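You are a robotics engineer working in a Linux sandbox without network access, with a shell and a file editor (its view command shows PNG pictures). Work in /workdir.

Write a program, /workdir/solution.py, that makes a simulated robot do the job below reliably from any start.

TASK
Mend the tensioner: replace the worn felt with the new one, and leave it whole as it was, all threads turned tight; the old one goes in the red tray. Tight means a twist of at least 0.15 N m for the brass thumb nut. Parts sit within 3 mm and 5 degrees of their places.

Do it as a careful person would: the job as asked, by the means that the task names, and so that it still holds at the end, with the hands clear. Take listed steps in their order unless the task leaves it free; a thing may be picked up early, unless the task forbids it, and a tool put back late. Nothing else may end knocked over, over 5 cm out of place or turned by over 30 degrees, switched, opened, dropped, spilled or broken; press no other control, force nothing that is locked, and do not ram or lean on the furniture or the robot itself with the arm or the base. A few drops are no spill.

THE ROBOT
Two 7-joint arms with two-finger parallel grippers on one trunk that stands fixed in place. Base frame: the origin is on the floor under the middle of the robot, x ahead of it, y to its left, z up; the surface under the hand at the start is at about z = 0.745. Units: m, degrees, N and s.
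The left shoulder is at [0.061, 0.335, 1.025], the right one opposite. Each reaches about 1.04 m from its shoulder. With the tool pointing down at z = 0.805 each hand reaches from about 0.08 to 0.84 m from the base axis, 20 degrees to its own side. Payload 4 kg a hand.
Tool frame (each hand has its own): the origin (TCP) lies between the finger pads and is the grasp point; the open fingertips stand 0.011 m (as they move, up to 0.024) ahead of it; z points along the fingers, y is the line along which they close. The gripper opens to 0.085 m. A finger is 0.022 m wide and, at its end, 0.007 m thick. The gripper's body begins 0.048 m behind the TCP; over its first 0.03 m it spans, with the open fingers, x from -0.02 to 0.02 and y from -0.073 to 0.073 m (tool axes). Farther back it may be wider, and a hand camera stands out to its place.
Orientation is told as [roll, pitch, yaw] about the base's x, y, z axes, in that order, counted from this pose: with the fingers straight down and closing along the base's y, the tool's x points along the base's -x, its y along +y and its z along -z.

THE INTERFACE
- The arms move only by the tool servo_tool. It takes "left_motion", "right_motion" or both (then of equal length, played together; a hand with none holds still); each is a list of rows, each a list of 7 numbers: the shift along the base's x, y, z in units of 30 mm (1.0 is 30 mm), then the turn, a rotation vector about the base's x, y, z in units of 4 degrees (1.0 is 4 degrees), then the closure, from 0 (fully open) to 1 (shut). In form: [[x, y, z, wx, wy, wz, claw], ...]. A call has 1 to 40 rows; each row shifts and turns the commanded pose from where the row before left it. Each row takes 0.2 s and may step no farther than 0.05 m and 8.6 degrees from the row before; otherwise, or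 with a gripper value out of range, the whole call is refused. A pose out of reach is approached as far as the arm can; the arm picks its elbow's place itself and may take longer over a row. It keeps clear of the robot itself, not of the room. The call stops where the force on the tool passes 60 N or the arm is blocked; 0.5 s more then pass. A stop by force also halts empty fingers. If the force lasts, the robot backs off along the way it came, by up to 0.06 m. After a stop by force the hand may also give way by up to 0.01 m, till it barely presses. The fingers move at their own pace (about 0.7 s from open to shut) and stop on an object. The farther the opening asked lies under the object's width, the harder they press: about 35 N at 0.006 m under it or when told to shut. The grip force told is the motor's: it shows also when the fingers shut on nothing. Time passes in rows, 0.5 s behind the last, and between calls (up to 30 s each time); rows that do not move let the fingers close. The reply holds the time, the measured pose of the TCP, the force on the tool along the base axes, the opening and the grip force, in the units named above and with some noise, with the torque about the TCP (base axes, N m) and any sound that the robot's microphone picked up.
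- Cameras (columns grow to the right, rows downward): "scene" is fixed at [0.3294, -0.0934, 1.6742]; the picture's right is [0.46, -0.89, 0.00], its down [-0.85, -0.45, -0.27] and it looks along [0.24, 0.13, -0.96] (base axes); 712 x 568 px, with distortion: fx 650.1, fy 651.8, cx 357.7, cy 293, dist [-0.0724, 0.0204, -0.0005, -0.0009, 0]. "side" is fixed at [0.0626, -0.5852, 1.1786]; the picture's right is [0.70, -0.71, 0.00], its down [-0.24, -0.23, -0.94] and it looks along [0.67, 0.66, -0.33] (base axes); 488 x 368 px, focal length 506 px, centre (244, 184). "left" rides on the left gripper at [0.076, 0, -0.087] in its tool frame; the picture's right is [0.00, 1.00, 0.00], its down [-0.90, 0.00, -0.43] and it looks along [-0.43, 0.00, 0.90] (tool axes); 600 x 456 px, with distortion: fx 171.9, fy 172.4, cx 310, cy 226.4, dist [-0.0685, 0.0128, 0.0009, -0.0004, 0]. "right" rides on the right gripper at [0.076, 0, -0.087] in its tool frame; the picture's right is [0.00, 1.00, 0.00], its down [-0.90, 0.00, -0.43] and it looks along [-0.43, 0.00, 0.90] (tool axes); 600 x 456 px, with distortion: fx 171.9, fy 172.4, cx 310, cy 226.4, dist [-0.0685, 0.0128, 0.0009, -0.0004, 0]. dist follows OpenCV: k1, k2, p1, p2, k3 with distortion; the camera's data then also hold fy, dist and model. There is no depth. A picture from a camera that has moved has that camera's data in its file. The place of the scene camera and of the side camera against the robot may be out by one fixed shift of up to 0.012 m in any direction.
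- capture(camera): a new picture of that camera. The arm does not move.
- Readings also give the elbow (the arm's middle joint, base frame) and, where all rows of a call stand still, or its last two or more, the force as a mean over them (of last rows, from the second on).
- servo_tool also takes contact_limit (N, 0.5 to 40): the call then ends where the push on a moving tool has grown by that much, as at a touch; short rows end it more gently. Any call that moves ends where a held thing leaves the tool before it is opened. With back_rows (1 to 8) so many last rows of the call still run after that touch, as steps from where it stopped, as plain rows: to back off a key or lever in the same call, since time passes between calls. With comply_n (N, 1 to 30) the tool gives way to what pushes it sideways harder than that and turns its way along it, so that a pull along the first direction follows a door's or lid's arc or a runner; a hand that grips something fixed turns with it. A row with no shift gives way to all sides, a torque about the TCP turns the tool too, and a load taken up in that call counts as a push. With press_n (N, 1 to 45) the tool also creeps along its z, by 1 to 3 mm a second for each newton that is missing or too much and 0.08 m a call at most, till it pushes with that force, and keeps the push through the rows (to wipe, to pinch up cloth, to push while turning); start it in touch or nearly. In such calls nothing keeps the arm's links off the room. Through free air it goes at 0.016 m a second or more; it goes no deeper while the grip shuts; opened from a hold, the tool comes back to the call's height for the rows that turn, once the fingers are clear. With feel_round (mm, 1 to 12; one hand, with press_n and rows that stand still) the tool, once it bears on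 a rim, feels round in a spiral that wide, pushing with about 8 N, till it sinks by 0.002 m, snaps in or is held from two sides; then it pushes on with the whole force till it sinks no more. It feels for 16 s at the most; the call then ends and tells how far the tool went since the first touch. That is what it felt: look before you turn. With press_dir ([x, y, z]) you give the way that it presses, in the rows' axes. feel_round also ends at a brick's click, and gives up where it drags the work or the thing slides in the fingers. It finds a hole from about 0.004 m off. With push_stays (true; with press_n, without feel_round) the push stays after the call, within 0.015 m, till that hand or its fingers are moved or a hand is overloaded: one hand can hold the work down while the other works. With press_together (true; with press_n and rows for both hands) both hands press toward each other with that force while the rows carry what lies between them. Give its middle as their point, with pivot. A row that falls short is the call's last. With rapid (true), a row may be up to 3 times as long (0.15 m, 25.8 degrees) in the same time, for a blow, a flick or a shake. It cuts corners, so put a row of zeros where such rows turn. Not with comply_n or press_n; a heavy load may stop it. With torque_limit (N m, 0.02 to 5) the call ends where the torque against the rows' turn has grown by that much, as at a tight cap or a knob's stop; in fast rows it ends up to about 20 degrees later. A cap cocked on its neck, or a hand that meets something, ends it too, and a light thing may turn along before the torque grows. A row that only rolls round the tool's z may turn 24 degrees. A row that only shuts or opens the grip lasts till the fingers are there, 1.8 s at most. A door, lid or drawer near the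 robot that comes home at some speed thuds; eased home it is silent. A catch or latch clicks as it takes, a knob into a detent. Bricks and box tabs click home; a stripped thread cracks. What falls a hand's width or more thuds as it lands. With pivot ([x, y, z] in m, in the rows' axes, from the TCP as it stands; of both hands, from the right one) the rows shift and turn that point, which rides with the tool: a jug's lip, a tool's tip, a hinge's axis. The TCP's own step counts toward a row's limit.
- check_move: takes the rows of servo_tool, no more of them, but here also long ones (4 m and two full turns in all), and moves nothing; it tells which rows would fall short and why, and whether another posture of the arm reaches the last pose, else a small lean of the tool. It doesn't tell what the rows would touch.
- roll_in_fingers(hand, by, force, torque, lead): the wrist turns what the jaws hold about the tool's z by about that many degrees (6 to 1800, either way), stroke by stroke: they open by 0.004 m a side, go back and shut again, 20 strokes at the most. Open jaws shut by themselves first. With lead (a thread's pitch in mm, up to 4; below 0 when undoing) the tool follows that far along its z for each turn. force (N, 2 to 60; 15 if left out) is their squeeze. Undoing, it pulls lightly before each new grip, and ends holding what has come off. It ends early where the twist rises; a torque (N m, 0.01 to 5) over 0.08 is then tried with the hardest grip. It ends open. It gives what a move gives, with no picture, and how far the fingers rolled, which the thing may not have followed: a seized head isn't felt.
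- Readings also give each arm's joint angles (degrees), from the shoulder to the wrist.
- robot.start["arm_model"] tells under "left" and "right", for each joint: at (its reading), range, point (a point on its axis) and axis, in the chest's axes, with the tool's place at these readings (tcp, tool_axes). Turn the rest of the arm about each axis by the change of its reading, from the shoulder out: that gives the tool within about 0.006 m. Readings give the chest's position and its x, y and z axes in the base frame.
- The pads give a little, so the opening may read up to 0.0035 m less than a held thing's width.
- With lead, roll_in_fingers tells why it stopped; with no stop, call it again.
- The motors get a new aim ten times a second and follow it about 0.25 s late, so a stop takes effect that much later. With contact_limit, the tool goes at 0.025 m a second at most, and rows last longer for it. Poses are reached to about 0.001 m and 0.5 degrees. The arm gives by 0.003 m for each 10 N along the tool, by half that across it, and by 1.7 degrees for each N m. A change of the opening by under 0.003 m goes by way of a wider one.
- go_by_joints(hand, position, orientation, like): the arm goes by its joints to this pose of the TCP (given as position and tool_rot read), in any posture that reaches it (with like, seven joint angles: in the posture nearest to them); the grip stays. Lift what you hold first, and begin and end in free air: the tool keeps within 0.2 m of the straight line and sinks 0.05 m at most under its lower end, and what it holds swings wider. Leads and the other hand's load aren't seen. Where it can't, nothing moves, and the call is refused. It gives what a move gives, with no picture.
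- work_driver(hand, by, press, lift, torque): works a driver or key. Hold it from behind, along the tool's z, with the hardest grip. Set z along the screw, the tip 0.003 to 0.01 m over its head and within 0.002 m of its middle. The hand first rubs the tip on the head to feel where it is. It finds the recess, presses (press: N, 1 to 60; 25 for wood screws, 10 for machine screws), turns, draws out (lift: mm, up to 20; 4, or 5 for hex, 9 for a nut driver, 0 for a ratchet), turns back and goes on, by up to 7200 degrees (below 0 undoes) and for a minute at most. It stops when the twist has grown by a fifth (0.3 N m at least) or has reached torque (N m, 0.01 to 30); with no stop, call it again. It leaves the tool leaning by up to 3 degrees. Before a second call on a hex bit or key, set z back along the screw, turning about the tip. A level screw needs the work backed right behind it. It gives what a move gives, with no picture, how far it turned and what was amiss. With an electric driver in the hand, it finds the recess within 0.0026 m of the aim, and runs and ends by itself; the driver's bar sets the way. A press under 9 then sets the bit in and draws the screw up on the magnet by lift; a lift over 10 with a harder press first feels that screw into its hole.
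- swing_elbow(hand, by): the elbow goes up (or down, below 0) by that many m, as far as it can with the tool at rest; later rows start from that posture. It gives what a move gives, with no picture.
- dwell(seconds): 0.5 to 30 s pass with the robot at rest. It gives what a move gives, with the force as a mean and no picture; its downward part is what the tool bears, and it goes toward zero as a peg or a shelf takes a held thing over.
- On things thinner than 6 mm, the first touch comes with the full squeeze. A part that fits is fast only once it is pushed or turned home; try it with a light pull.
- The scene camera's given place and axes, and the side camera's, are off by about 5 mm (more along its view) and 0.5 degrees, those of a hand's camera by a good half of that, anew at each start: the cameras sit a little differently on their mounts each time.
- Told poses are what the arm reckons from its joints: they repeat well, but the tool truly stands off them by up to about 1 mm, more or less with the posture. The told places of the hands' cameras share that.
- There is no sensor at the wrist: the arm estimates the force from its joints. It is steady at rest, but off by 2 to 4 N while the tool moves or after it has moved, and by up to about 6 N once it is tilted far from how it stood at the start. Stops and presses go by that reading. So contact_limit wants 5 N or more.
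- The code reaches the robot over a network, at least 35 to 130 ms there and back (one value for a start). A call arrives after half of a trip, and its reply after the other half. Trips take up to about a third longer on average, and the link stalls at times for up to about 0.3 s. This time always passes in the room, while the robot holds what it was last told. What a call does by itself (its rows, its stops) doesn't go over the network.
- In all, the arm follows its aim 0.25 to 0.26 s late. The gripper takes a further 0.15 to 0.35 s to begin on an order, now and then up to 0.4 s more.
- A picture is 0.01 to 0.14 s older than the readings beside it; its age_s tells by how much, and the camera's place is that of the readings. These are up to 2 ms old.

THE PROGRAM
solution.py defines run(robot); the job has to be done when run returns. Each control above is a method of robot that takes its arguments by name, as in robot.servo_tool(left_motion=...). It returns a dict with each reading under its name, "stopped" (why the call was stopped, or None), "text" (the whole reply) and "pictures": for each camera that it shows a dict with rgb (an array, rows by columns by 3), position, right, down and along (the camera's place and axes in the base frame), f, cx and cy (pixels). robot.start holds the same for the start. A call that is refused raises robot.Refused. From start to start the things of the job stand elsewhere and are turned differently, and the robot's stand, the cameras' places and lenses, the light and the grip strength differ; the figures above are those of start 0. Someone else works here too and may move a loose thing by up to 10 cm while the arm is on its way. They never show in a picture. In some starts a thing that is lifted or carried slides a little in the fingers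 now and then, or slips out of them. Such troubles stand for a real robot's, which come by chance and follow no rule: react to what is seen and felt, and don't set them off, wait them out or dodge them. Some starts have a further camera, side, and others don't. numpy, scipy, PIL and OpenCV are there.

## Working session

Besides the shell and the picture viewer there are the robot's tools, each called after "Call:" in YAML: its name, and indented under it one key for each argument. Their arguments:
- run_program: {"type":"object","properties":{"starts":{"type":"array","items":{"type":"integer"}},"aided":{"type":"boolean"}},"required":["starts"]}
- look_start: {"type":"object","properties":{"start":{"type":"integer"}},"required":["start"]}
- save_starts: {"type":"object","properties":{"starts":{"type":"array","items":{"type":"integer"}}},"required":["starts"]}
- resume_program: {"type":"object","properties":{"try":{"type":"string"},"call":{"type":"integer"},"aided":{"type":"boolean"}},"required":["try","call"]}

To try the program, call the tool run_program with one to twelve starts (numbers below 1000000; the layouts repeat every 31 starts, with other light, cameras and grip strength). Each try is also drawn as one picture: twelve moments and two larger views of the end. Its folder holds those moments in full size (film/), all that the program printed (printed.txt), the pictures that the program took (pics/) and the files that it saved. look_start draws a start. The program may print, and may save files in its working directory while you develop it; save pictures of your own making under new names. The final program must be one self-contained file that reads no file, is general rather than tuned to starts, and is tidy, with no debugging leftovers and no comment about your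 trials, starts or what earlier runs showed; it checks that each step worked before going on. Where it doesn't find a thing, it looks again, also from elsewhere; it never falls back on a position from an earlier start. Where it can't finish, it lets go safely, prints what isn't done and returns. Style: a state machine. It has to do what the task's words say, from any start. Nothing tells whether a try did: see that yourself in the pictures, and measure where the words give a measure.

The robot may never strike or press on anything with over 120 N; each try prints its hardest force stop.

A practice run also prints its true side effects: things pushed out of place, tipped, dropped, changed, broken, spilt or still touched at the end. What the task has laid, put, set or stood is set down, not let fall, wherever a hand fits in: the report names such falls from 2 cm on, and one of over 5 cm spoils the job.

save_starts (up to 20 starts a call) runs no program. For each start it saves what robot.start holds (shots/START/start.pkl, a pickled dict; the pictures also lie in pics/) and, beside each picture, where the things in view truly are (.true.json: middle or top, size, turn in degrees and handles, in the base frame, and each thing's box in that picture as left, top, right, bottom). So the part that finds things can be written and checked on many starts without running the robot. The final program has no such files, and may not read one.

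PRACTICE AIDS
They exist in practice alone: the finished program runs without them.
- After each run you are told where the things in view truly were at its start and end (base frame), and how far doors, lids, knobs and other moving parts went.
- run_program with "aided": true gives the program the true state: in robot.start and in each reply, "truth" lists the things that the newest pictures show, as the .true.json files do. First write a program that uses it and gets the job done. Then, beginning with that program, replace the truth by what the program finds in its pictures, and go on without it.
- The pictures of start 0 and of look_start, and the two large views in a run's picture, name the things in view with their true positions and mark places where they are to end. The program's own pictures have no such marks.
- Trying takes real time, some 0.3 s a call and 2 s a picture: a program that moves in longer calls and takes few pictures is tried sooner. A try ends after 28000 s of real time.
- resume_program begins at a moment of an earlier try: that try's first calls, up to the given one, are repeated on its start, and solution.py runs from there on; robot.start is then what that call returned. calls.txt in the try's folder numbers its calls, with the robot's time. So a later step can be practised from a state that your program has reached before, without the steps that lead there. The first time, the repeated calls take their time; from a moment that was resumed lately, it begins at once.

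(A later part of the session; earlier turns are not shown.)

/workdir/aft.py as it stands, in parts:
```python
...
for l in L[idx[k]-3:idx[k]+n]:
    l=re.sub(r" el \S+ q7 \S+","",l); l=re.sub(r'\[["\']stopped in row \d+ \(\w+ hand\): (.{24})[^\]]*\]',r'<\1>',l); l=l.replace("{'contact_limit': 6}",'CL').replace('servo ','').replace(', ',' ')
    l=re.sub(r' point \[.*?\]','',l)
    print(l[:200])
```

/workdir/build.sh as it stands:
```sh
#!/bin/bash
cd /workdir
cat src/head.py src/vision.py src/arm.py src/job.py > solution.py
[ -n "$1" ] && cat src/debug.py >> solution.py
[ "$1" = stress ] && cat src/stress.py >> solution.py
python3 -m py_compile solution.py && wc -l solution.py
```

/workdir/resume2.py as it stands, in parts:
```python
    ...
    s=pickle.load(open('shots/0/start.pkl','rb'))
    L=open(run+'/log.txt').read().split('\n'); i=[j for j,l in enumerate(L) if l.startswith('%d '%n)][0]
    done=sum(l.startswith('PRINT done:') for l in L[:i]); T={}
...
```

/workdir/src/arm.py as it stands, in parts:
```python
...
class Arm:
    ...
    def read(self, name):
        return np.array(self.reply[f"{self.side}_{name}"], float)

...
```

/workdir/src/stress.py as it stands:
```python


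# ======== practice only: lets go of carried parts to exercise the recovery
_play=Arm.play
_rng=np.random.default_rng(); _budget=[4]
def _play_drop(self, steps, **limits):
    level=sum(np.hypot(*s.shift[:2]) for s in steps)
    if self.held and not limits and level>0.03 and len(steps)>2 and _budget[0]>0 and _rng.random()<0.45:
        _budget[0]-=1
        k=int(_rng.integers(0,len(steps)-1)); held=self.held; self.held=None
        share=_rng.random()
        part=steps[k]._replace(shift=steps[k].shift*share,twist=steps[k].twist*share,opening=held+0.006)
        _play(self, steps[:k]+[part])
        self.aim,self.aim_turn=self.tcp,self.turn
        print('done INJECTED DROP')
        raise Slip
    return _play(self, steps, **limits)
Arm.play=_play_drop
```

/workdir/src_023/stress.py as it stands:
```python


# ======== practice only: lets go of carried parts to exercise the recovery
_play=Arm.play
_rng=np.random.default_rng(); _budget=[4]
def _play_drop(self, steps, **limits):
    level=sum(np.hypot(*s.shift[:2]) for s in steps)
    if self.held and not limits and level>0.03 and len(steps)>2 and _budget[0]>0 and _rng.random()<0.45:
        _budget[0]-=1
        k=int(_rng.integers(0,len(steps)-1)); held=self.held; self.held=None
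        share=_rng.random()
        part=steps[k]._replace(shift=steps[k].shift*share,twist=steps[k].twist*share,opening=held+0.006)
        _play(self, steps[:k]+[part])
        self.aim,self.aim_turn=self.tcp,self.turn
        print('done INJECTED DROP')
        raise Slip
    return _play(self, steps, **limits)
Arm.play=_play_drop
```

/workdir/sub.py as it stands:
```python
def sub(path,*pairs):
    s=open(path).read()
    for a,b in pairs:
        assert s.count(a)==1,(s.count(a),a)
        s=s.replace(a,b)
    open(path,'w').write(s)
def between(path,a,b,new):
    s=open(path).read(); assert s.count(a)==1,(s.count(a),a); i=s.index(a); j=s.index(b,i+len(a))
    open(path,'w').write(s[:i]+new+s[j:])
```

```bash
cd /workdir && cat > sh.py <<'EOF'
"""sh.py RUN [a b]: the log, shortened"""
import sys,re
L=open(sys.argv[1]+'/log.txt').read().split('\n'); a=int(sys.argv[2]) if len(sys.argv)>2 else 0; b=int(sys.argv[3]) if len(sys.argv)>3 else 10**6
n=0
for l in L:
    m=re.match(r'(\d+) ',l)
    if m: n=int(m.group(1))
    if not a<=n<=b: continue
    l=re.sub(r" el \S+ q7 \S+","",l); l=re.sub(r'\[["\']stopped in row \d+ \(\w+ hand\): (.{24})[^\]]*\]',r'<\1>',l); l=l.replace("{'contact_limit': 6}",'CL').replace('servo ','').replace(', ',' ')
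    l=re.sub(r' point \[.*?\]','',l); l=re.sub(r'^(\d+) \d+\.\d ',r'\1 ',l); l=re.sub(r' r \[\S+ (\S+) (\S+)\]',r' r \1 \2',l)
    print(l[:170])
EOF
python3 sh.py runs/024_start126 9 62
```

```text
9 2  p [0.7198 0.0573 0.8304] r 0.2 -48.0 F [1.8 -4.2 0.7] g 0.0473 0.0 
10 CAP left
  -> sightings [[0.6814 0.0598 0.7437]]
  -> free_pose [-183.8912 0.0]
11 21  p [0.6815 0.0605 0.8302] r 0.1 176.0 F [1.9 -4.0 -2.6] g 0.0473 0.1 
12 CAP left
  -> sightings [[0.6746 0.0644 0.7437]]
13 12  p [0.6717 0.0653 0.8306] r 0.0 -108.8 F [-0.9 -4.0 -0.2] g 0.0473 0.1 
14 CAP left
15 10  p [0.6711 0.0652 0.8301] r 0.1 -48.8 F [0.7 -2.4 0.0] g 0.0473 0.1 
16 CAP left
  -> fit_lean 3 0.43 [0.6734 0.0644 0.7571] (180 50)
  -> free_pose [-183.6939 6.0]
17 21  p [0.6785 0.0645 0.8301] r -5.7 176.3 F [2.9 -2.0 -1.4] g 0.0473 0.1 
== grip worn felt
18 2  p [0.6785 0.0646 0.83] r -5.7 176.4 F [3.0 -2.3 -1.1] g 0.0473 0.0 
19 12 CL p [0.679 0.0642 0.7843] r -5.7 176.4 F [0.1 -3.7 2.3] g 0.0473 0.4 <the force on the tool ch> worn [0.681 0.065 0.762] t36 tray [0.631 0.055 0.755] t0
20 3 CL p [0.6791 0.0644 0.7844] r -5.4 176.4 F [0.2 -3.5 1.5] g 0.0473 0.0 <the force on the tool ch> worn [0.681 0.065 0.762] t35
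21 1  p [0.6799 0.0647 0.7864] r -5.3 176.5 F [0.4 -1.3 4.7] g 0.0308 14.9  worn [0.683 0.065 0.761] t32 tray [0.63 0.051 0.755] t0
== take_hold worn felt
== discard worn felt
22 7  p [0.679 0.0641 0.8004] r -5.5 176.5 F [1.0 -2.2 0.3] g 0.0252 0.0 <the held thing left the > worn [0.679 0.064 0.762] t36 tray [0.629 0.051 0.755] t0
== slipped worn felt
23 1  p [0.6792 0.0637 0.8004] r -5.4 176.5 F [0.7 -0.8 -1.0] g 0.0473 0.0 
24 4  p [0.6793 0.0636 0.8378] r -5.4 176.5 F [1.8 -1.9 -2.1] g 0.0473 0.1 
25 CAP left
  -> sightings [[0.6744 0.0633 0.7437]]
PRINT the worn felt slipped out; trying again
== find worn felt
  -> free_pose [-168.8361 0.0]
26 4  p [0.6749 0.0635 0.8301] r 0.0 -168.7 F [2.9 -1.9 -0.5] g 0.0473 0.2 
27 CAP left
  -> sightings [[0.6734 0.0623 0.7437]]
28 10  p [0.6717 0.0624 0.8307] r -0.2 -109.1 F [1.3 -1.7 -1.3] g 0.0473 0.1 
29 CAP left
30 10  p [0.6722 0.0623 0.8299] r 0.0 -48.8 F [1.2 -1.1 0.2] g 0.0473 0.1 
31 CAP left
  -> fit_lean 3 0.41 [0.6732 0.0632 0.7571] (180 50)
  -> free_pose [-183.7935 6.0]
32 21  p [0.6781 0.0626 0.8303] r -5.9 176.1 F [1.1 -3.3 -0.8] g 0.0473 0.1 
== grip worn felt
33 2  p [0.6781 0.0626 0.8304] r -5.9 176.2 F [1.3 -3.1 0.0] g 0.0473 0.0 
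34 12 CL p [0.6776 0.0629 0.7842] r -6.0 176.2 F [1.0 -2.9 2.3] g 0.0473 0.1 <the force on the tool ch> worn [0.68 0.064 0.762] t35
35 3 CL p [0.6794 0.0627 0.7841] r -5.8 176.2 F [0.1 -2.5 7.2] g 0.0473 0.3  worn [0.682 0.064 0.762] t34 tray [0.63 0.05 0.757] t3
36 1  p [0.6801 0.0618 0.7861] r -5.6 176.0 F [1.9 -3.5 9.9] g 0.0313 16.2  worn [0.683 0.062 0.761] t31 tray [0.63 0.05 0.755] t0
== take_hold worn felt
== discard worn felt
37 7  p [0.6778 0.0625 0.7884] r -6.0 176.1 F [2.2 -1.3 -0.6] g 0.0252 0.1 <the held thing left the > worn [0.682 0.059 0.752] t16 tray [0.625 0.05 0.755] t0
== slipped worn felt
38 1  p [0.6776 0.0628 0.788] r -6.0 176.1 F [1.7 -0.9 0.1] g 0.0464 0.1 
39 5  p [0.6781 0.0631 0.8375] r -6.0 176.1 F [2.4 -2.4 -1.4] g 0.0464 0.0 
40 CAP left
  -> sightings [[0.6796 0.0587 0.7437]]
PRINT the worn felt slipped out; trying again
== find worn felt
  -> free_pose [-184.0137 0.0]
41 2  p [0.6793 0.0588 0.8303] r 0.1 176.0 F [1.1 -0.8 -0.5] g 0.0464 0.1 
42 CAP left
  -> sightings [[0.6796 0.0597 0.7437]]
43 12  p [0.6784 0.0584 0.8296] r 0.0 -109.0 F [1.3 -3.4 -0.2] g 0.0464 0.1 
44 CAP left
45 10  p [0.6777 0.0587 0.8297] r 0.0 -48.9 F [1.5 -2.7 0.1] g 0.0464 0.1 
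46 CAP left
  -> fit_lean 3 0.73 [0.6818 0.0591 0.7491] (20 10)
  -> free_pose [-183.9065 0.0]
47 21  p [0.6822 0.0584 0.8301] r -0.3 176.2 F [1.0 -3.3 -0.6] g 0.0464 0.0 
== grip worn felt
48 2  p [0.6823 0.0585 0.8304] r -0.3 176.3 F [0.8 -2.8 -0.9] g 0.0464 0.1 
49 14 CL p [0.6822 0.0595 0.7702] r -0.3 176.3 F [1.9 -3.1 2.8] g 0.0464 0.0 <the force on the tool ch>
50 2 CL p [0.6822 0.0595 0.7701] r -0.3 176.3 F [0.7 -3.1 5.2] g 0.0464 0.4 
51 1  p [0.6828 0.0584 0.7721] r 0.2 176.2 F [1.0 -3.3 4.3] g 0.0337 25.4  worn [0.682 0.059 0.753] t16
== take_hold worn felt
52 CAP left
  -> held_centre [0.6779 0.0584 0.7437]
== discard worn felt
53 8  p [0.6829 0.0585 0.8244] r -0.1 176.2 F [2.0 -3.1 -1.0] g 0.0337 26.1  worn [0.682 0.059 0.805] t16 tray [0.624 0.05 0.755] t0
  -> way_to [[0.624 0.052 0.7477]]
54 20  p [0.6207 0.0557 0.8076] r 0.0 -51.7 F [1.1 -1.9 -0.4] g 0.0337 25.7  worn [0.622 0.054 0.788] t15
55 CAP left
  -> way_to [[0.621 0.052 0.7477]]
56 2  p [0.6177 0.0549 0.8074] r 0.0 -51.8 F [1.6 -2.8 -0.9] g 0.0337 25.9  worn [0.62 0.054 0.788] t15
57 10 CL p [0.6184 0.0553 0.7746] r 0.0 -51.7 F [0.0 -5.2 0.7] g 0.0337 26.2 <the force on the tool ch> worn [0.62 0.054 0.755] t10
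58 2 CL p [0.6181 0.056 0.7739] r -0.1 -51.7 F [1.1 -5.3 1.0] g 0.0337 26.1  worn [0.62 0.055 0.754] t9
59 1  p [0.6176 0.0558 0.7722] r -0.1 -51.7 F [1.1 -4.5 -2.0] g 0.0417 0.1  worn [0.62 0.055 0.752] t0
60 5  p [0.6168 0.0561 0.8333] r -0.2 -51.7 F [1.5 -3.6 -1.3] g 0.0417 0.1 
== check_tray worn felt
61 CAP left
PRINT done: put the worn felt in the tray
== withdraw 
62 8  p [0.5163 0.0558 0.9435] r -0.2 -51.8 F [0.6 -2.4 -2.9] g 0.0417 0.0 
```

```bash
cd /workdir && python3 sh.py runs/025_start138 3 62 | grep -v "CAP\|free_pose" | sed -n 1,75p
```

```text
  -> sightings [[0.6959 0.0818 0.7494]]
PRINT the thumb nut slipped out; trying again
== find thumb nut
4 4  p [0.6951 0.0814 0.8333] r 0.0 -61.4 F [-1.1 -1.8 0.1] g 0.0425 0.0 
  -> sightings [[0.6959 0.0818 0.7494]]
6 8  p [0.6961 0.0821 0.833] r 0.0 -106.2 F [-1.0 0.6 -1.2] g 0.0425 0.1 
8 10  p [0.6962 0.0819 0.8328] r 0.0 -166.5 F [2.0 -1.2 -1.2] g 0.0425 0.1 
  -> fit_lean 3 0.83 [0.6955 0.0851 0.7505] (100 10)
10 6  p [0.6959 0.0854 0.8327] r 0.0 163.8 F [1.7 0.0 0.4] g 0.0425 0.0 
== grip thumb nut
11 2  p [0.6952 0.0851 0.8328] r 0.0 163.9 F [1.2 -0.2 0.1] g 0.0425 0.1 
12 13 CL p [0.6962 0.0851 0.7874] r 0.0 163.8 F [1.7 -1.2 2.4] g 0.0425 0.0 <the force on the tool ch> tray [0.623 0.045 0.755] t0
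13 4 CL p [0.696 0.0852 0.7874] r 0.0 163.9 F [-1.1 -1.0 3.7] g 0.0425 0.0 <the force on the tool ch> tray [0.622 0.045 0.755] t0
14 4  p [0.6956 0.085 0.8328] r 0.1 163.9 F [0.7 0.1 -0.4] g 0.0425 0.0 
PRINT the thumb nut is not in the fingers; trying again
== find thumb nut
15 19  p [0.6953 0.0856 0.832] r -0.1 -76.5 F [-0.4 -0.9 0.0] g 0.0425 0.1 
  -> sightings [[0.6955 0.0821 0.7494]]
17 6  p [0.6954 0.0819 0.8325] r 0.1 -106.7 F [-0.4 -1.3 -1.8] g 0.0425 0.1 
19 10  p [0.6954 0.0815 0.8334] r 0.2 -166.9 F [-0.3 -0.3 0.2] g 0.0425 0.0 
  -> fit_lean 3 0.84 [0.6956 0.0818 0.7474] (0 0)
21 17  p [0.6951 0.0815 0.8325] r 0.0 -61.8 F [-0.1 1.1 0.5] g 0.0425 0.0 
== grip thumb nut
22 2  p [0.6951 0.0817 0.8322] r 0.0 -61.8 F [-0.4 0.3 0.7] g 0.0425 0.1 
23 13 CL p [0.6963 0.0814 0.7876] r 0.0 -61.9 F [-0.3 1.0 1.4] g 0.0425 0.3 <the force on the tool ch> tray [0.622 0.044 0.755] t0
24 4 CL p [0.6963 0.0815 0.7876] r 0.0 -61.8 F [-0.8 1.3 2.5] g 0.0425 0.6 <the force on the tool ch>
25 4  p [0.6956 0.0821 0.8321] r 0.1 -61.8 F [1.2 0.8 -1.0] g 0.0425 0.0 
PRINT the thumb nut is not in the fingers; trying again
== find thumb nut
26 19  p [0.6959 0.0826 0.8322] r 0.1 178.4 F [0.2 0.5 0.3] g 0.0425 0.1 
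  -> sightings [[0.6946 0.0828 0.7494]]
28 12  p [0.6958 0.0814 0.8321] r 0.1 -106.7 F [-0.5 -1.0 0.0] g 0.0425 0.0 
30 10  p [0.6964 0.0829 0.8321] r 0.1 -46.6 F [0.0 -0.2 -0.8] g 0.0425 0.0 
  -> fit_lean 3 0.85 [0.6968 0.0851 0.7505] (60 10)
32 8  p [0.6963 0.0852 0.8324] r 0.1 -91.2 F [-1.4 -1.2 0.4] g 0.0425 0.1 
== drag thumb nut
33 2  p [0.6965 0.0851 0.8308] r 0.1 -91.2 F [-0.5 1.7 0.4] g 0.0 24.6 
34 13 CL p [0.6969 0.0844 0.7871] r 0.0 -91.2 F [-1.7 2.0 0.6] g 0.0 21.2 <the force on the tool ch>
35 4 CL p [0.6971 0.0852 0.7871] r 0.1 -91.2 F [-0.6 0.0 -0.3] g 0.0 25.0 <the force on the tool ch> nut [0.696 0.083 0.756] t180 y62
36 2  p [0.6971 0.0852 0.7871] r 0.0 -91.2 F [-1.9 0.3 1.6] g 0.0 21.2 
37 7 {'contact_limit': 15} p [0.6754 0.1057 0.7857] r 0.0 -91.2 F [-1.2 -1.3 0.9] g 0.0 25.3  nut [0.683 0.098 0.756] t159 y64
38 4  p [0.6758 0.1057 0.8302] r 0.1 -91.2 F [0.3 -1.7 -1.5] g 0.0 24.5 
== find thumb nut
39 14  p [0.6752 0.1058 0.8323] r 0.0 179.6 F [0.3 0.6 0.7] g 0.0432 0.0 
  -> sightings [[0.6863 0.0977 0.7494]]
41 2  p [0.6846 0.0966 0.8317] r 0.0 179.1 F [0.7 0.5 0.0] g 0.0432 0.0 
  -> sightings [[0.6864 0.098 0.7494]]
43 12  p [0.6844 0.0968 0.8318] r -0.2 -105.9 F [0.3 -0.3 -1.8] g 0.0432 0.1 
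45 10  p [0.6845 0.0966 0.832] r -0.3 -46.1 F [-0.1 -0.6 -1.4] g 0.0432 0.1 
  -> fit_lean 3 0.68 [0.685 0.0985 0.7501] (20 10)
47 21  p [0.6849 0.0993 0.8324] r -0.2 179.3 F [-0.6 2.0 -1.3] g 0.0432 0.1 
== grip thumb nut
48 2  p [0.6848 0.0993 0.8323] r -0.2 179.3 F [-1.0 1.8 -0.5] g 0.0432 0.1 
49 13 CL p [0.6843 0.0987 0.7739] r -0.2 179.3 F [-0.3 1.9 -1.3] g 0.0432 0.1 
50 1  p [0.6843 0.0987 0.7752] r -0.2 179.3 F [-0.8 3.0 2.1] g 0.0299 29.4  nut [0.683 0.099 0.756] t159 y65 tray [0.621 0.044 0.755] t0
== take_hold thumb nut
  -> held_centre [0.6884 0.0977 0.7494]
== park thumb nut
  -> free_spot [0.7206 0.1975 0.7454]
53 8  p [0.684 0.0985 0.8244] r -0.2 179.3 F [0.3 0.0 -1.6] g 0.0299 30.6  nut [0.683 0.099 0.805] t159 y65
  -> way_to [[0.6706 0.0995 0.7454] [0.7206 0.1975 0.7454]]
54 21  p [0.6727 0.0961 0.8146] r -0.2 -46.2 F [-0.9 -0.1 -0.3] g 0.0299 30.1  nut [0.673 0.095 0.795] t159 y-161
55 7  p [0.7231 0.1942 0.8071] r 0.0 -36.7 F [-1.6 0.0 -1.0] g 0.0299 29.7  nut [0.724 0.194 0.788] t159 y-151
56 5 CL p [0.723 0.1941 0.7864] r 0.1 -36.6 F [-0.9 0.9 0.0] g 0.0299 30.4  nut [0.724 0.194 0.767] t159 y-151
57 11 CL p [0.7235 0.1946 0.7698] r 0.0 -36.7 F [-1.1 -0.2 -0.9] g 0.0295 29.9 <the force on the tool ch> nut [0.724 0.195 0.752] t180 y-150
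58 5 CL p [0.7234 0.1945 0.7697] r 0.0 -36.7 F [-1.0 0.6 0.4] g 0.0295 29.9 <the force on the tool ch> nut [0.723 0.195 0.752] t180 y-150
59 1  p [0.7235 0.1945 0.7697] r 0.0 -36.7 F [-0.5 0.5 -0.7] g 0.0421 0.1  nut [0.724 0.195 0.751] t180 y-150
60 5  p [0.723 0.1945 0.8339] r 0.0 -36.6 F [-0.3 0.6 -1.2] g 0.0421 0.1 
PRINT done: take the thumb nut off
== withdraw 
61 8  p [0.6227 0.194 0.9402] r 0.0 -36.6 F [1.4 0.8 0.1] g 0.0421 0.0 
```

Call:
resume_program:
  try: "023_start136"
  call: 133
  aided: true

```text
start 136: the program ran to its end; ended at 317 s after 51 calls; force stops 0; side effects: none; picture: runs/026_start136/film.png
truly, at the start (base frame, m): new felt middle [0.583, 0.422, 0.766], turned -99.0 degrees; sprung pressure disc middle [0.67, 0.16, 0.772], turned -90.0 degrees; brass thumb nut middle [0.67, 0.16, 0.786], turned -90.0 degrees; worn felt middle [0.67, 0.16, 0.762], turned -90.0 degrees; scrap dish top [0.571, 0.222, 0.749], turned -91.0 degrees; felt holder middle [0.583, 0.422, 0.759], turned -99.0 degrees; red tray middle [0.571, 0.222, 0.755], turned -91.0 degrees
truly, at the end (base frame, m): new felt middle [0.583, 0.422, 0.766], turned -99.0 degrees; sprung pressure disc middle [0.584, 0.029, 0.753], turned -99.0 degrees; brass thumb nut middle [0.569, 0.117, 0.751], turned -94.0 degrees; worn felt middle [0.593, 0.202, 0.752], turned -64.0 degrees; scrap dish top [0.575, 0.229, 0.749], turned -89.0 degrees; red tray middle [0.575, 0.229, 0.755], turned -89.0 degrees; felt holder middle [0.583, 0.422, 0.759], turned -99.0 degrees; tester power slider middle [0.565, -0.37, 0.783], slid to 0.0 (shut 0.0, open 0.018); tensioner leaflet middle [0.862, 0.132, 0.878], turned -78.0 degrees; coil turns tester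 middle [0.615, -0.293, 0.802], turned 0.0 degrees; blue test button middle [0.639, -0.37, 0.776], slid to -0.0 (shut 0.0, open 0.003)
truly, parts that move: tester power slider slides from 0 (shut) to 18 (open) mm: 0 at the start, 0 to 0 on the way, 0 at the end; blue test button slides from 0 (shut) to 3 (open) mm: -0 at the start, -0 to -0 on the way, -0 at the end
the worn felt slipped out; trying again
the worn felt is not in the fingers; trying again
the worn felt is not in the fingers; trying again
left 0 setbacks 3
```

Call:
resume_program:
  try: "023_start149"
  call: 103
  aided: true

```text
start 149: the program ran to its end; ended at 271 s after 29 calls; force stops 0; side effects: none; picture: runs/027_start149/film.png
truly, at the start (base frame, m): new felt middle [0.74, 0.27, 0.766], turned -112.0 degrees; sprung pressure disc middle [0.72, 0.06, 0.772], turned -90.0 degrees; brass thumb nut middle [0.72, 0.06, 0.786], turned -90.0 degrees; scrap dish top [0.623, 0.047, 0.749], turned 107.0 degrees; red tray middle [0.623, 0.047, 0.755], turned 107.0 degrees; felt holder middle [0.74, 0.27, 0.759], turned -112.0 degrees; coil turns tester middle [0.665, -0.393, 0.802], turned 0.0 degrees
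truly, at the end (base frame, m): new felt middle [0.74, 0.27, 0.766], turned -112.0 degrees; sprung pressure disc middle [0.711, 0.195, 0.753], turned -85.0 degrees; brass thumb nut middle [0.64, 0.169, 0.751], turned 35.0 degrees; worn felt middle [0.721, 0.06, 0.762], turned -90.0 degrees; scrap dish top [0.623, 0.047, 0.749], turned 107.0 degrees; red tray middle [0.623, 0.047, 0.755], turned 107.0 degrees; felt holder middle [0.74, 0.27, 0.759], turned -112.0 degrees; tensioner leaflet middle [0.951, 0.143, 0.878], turned -94.0 degrees; tester power slider middle [0.615, -0.47, 0.783], slid to 0.0 (shut 0.0, open 0.018); coil turns tester middle [0.665, -0.393, 0.802], turned 0.0 degrees
truly, parts that move: tester power slider slides from 0 (shut) to 18 (open) mm: 0 at the start, 0 to 0 on the way, 0 at the end
the pressure disc slipped out; trying again
the pressure disc is not in the fingers; trying again
left 0 setbacks 2
```

Call:
resume_program:
  try: "023_start130"
  call: 145
  aided: true

```text
start 130: the program ran to its end; ended at 292 s after 30 calls; force stops 0; side effects: none; picture: runs/028_start130/film.png
truly, at the start (base frame, m): new felt middle [0.784, -0.015, 0.766], turned -103.0 degrees; sprung pressure disc middle [0.693, -0.254, 0.772], turned -135.0 degrees; brass thumb nut middle [0.693, -0.254, 0.786], turned -135.0 degrees; worn felt middle [0.693, -0.254, 0.762], turned -135.0 degrees; scrap dish top [0.706, -0.106, 0.749], turned 120.0 degrees; coil turns tester middle [0.334, -0.536, 0.802], turned -45.0 degrees; tester power slider middle [0.244, -0.555, 0.783], slid to 0.0 (shut 0.0, open 0.018); blue test button middle [0.296, -0.607, 0.776], slid to -0.0 (shut 0.0, open 0.003)
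truly, at the end (base frame, m): new felt middle [0.784, -0.015, 0.766], turned -103.0 degrees; sprung pressure disc middle [0.575, -0.236, 0.753], turned -1.0 degrees; brass thumb nut middle [0.629, -0.192, 0.751], turned -117.0 degrees; worn felt middle [0.705, -0.103, 0.752], turned 15.0 degrees; scrap dish top [0.709, -0.105, 0.749], turned 121.0 degrees; red tray middle [0.709, -0.105, 0.755], turned 121.0 degrees; felt holder middle [0.784, -0.015, 0.759], turned -103.0 degrees; tensioner leaflet middle [0.872, -0.323, 0.878], turned -134.0 degrees
truly, parts that move: tester power slider slides from 0 (shut) to 18 (open) mm: 0 at the start, 0 to 0 on the way, 0 at the end; blue test button slides from 0 (shut) to 3 (open) mm: -0 at the start, -0 to -0 on the way, -0 at the end
the worn felt slipped out; trying again
the worn felt slipped out; trying again
left 0 setbacks 2
```

```bash
cd /workdir && for r in 026_start136 027_start149 028_start130; do echo "#### $r"; python3 sh.py runs/$r | grep -v "CAP\|way_to" | grep "fit_lean\|==\|worn \[\|disc \[\|CL\|PRINT" | grep -v "^START" | cut -c1-150; done
```

```text
#### 026_start136
== survey thumb nut
== slipped worn felt
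PRINT the worn felt slipped out; trying again
== find worn felt
  -> fit_lean 3 0.53 [0.6045 0.1961 0.759] (0 50)
== grip worn felt
12 12 CL p [0.5941 0.1946 0.7811] r 21.3 -174.5 F [-0.4 -0.5 4.3] g 0.0472 0.8  worn [0.601 0.197 0.762] t44
13 1  p [0.5946 0.1933 0.7825] r 21.4 -174.7 F [-0.7 -0.4 5.1] g 0.0364 32.7  worn [0.601 0.196 0.764] t52 tray [0.573 0.227 0.755] t0
14 1  p [0.5953 0.1933 0.7838] r 21.4 -174.8 F [-0.7 0.3 -0.2] g 0.0464 0.1  worn [0.602 0.196 0.762] t43 tray [0.572 0.227 0.755] t0
PRINT the worn felt is not in the fingers; trying again
== find worn felt
  -> fit_lean 3 0.57 [0.6051 0.1958 0.759] (0 50)
== grip worn felt
24 12 CL p [0.5945 0.1951 0.7806] r 21.1 -174.4 F [0.1 -0.5 3.6] g 0.0464 0.6  tray [0.573 0.226 0.755] t0
25 1  p [0.594 0.1953 0.7793] r 21.2 -174.4 F [0.0 -0.4 1.0] g 0.0372 32.6  worn [0.603 0.198 0.762] t42 tray [0.573 0.228 0.755] t0
PRINT the worn felt is not in the fingers; trying again
== find worn felt
  -> fit_lean 3 0.61 [0.6054 0.1973 0.7553] (0 30)
== drag worn felt
36 12 CL p [0.594 0.1962 0.7836] r 21.4 -174.4 F [0.6 -0.9 1.1] g 0.0 26.4 <the force on the tool ch> worn [0.594 0.2 0.752] t0 tray [0.575 0.228 0.75
37 3 CL p [0.5944 0.1962 0.7834] r 21.7 -174.3 F [0.9 -0.9 0.5] g 0.0 26.3 <the force on the tool ch> worn [0.595 0.2 0.752] t0 tray [0.576 0.228 0.75
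38 2  p [0.5956 0.1959 0.7834] r 21.8 -174.3 F [0.4 -0.2 3.6] g 0.0 23.6  worn [0.596 0.2 0.752] t0 tray [0.576 0.227 0.755] t0
39 7 {'contact_limit': 15} p [0.5745 0.2173 0.7809] r 21.7 -174.3 F [1.1 -2.3 0.0] g 0.0 26.6  worn [0.593 0.202 0.752] t0 tray [0.575 0.229 0.755] t0
== find worn felt
  -> fit_lean 3 0.86 [0.5927 0.2036 0.7499] (140 10)
== check_tray worn felt
PRINT done: put the worn felt in the tray
== withdraw 
#### 027_start149
== survey thumb nut
== slipped pressure disc
PRINT the pressure disc slipped out; trying again
== grip pressure disc
4 10 CL p [0.719 0.0607 0.7942] r 0.1 -47.5 F [1.8 -0.6 0.7] g 0.0327 0.0 
PRINT the pressure disc is not in the fingers; trying again
== find pressure disc
  -> fit_lean 3 0.44 [0.6993 0.0788 0.7578] (320 30)
== grip pressure disc
18 12 CL p [0.6898 0.0877 0.7842] r -21.1 -46.9 F [1.5 -1.8 1.5] g 0.0327 0.0 
19 1  p [0.6904 0.087 0.7845] r -21.1 -46.9 F [2.0 -0.4 1.7] g 0.02 37.1  disc [0.697 0.079 0.765] t30
== take_hold pressure disc
== park pressure disc
21 7  p [0.6905 0.0872 0.8268] r -21.2 -46.9 F [1.0 -1.2 0.4] g 0.02 36.7  disc [0.697 0.08 0.807] t30
22 5  p [0.6859 0.0987 0.8283] r 0.1 -45.4 F [1.9 -1.3 -1.1] g 0.02 36.8  disc [0.687 0.097 0.807] t9
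23 7  p [0.7094 0.196 0.8136] r 0.0 -36.9 F [1.3 -1.4 -0.5] g 0.02 37.0  disc [0.711 0.195 0.792] t9
24 6 CL p [0.7092 0.1969 0.79] r 0.0 -36.9 F [1.3 -1.9 -0.8] g 0.02 37.3  disc [0.711 0.195 0.768] t9
25 11 CL p [0.7101 0.1975 0.7744] r 0.1 -36.9 F [1.1 -1.0 -0.5] g 0.02 37.0 <the force on the tool ch> disc [0.712 0.196 0.753] t0
26 5 CL p [0.7098 0.1967 0.7739] r 0.0 -36.9 F [1.9 -1.1 0.2] g 0.02 37.5 <the force on the tool ch> disc [0.711 0.195 0.753] t0
PRINT done: take the pressure disc off
== withdraw 
#### 028_start130
== survey thumb nut
== slipped worn felt
PRINT the worn felt slipped out; trying again
== find worn felt
  -> fit_lean 3 0.51 [0.6934 -0.179 0.7563] (40 30)
== grip worn felt
12 12 CL p [0.6838 -0.1854 0.7772] r 21.0 -146.4 F [1.1 -0.1 -0.7] g 0.0469 0.1 
13 1  p [0.6838 -0.1854 0.7779] r 21.0 -146.4 F [0.1 0.1 -0.3] g 0.0332 24.7  worn [0.692 -0.181 0.758] t44
== take_hold worn felt
== discard worn felt
14 5  p [0.6838 -0.1856 0.8071] r 21.1 -146.4 F [-0.3 1.1 -0.8] g 0.0332 24.9  worn [0.691 -0.181 0.787] t44
15 22  p [0.7044 -0.1058 0.8076] r 0.2 -5.7 F [0.3 0.9 0.2] g 0.0332 23.7  worn [0.702 -0.105 0.786] t27
18 11 CL p [0.7062 -0.106 0.7786] r 0.1 -5.8 F [0.5 0.0 0.0] g 0.0253 0.0 <the force on the tool ch> worn [0.705 -0.103 0.752] t0 tray [0.709 -0.105 0
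== slipped worn felt
PRINT the worn felt slipped out; trying again
== find worn felt
  -> fit_lean 3 0.84 [0.7051 -0.1026 0.7497] (300 10)
== check_tray worn felt
PRINT done: put the worn felt in the tray
== withdraw 
```

```bash
cd /workdir && python3 - <<'EOF'
from sub import *
sub('src/stress.py',("_budget=[4]","_budget=[5]"),("_rng.random()<0.45","_rng.random()<0.4"))
EOF
./build.sh stress
```

```text
1347 solution.py
```

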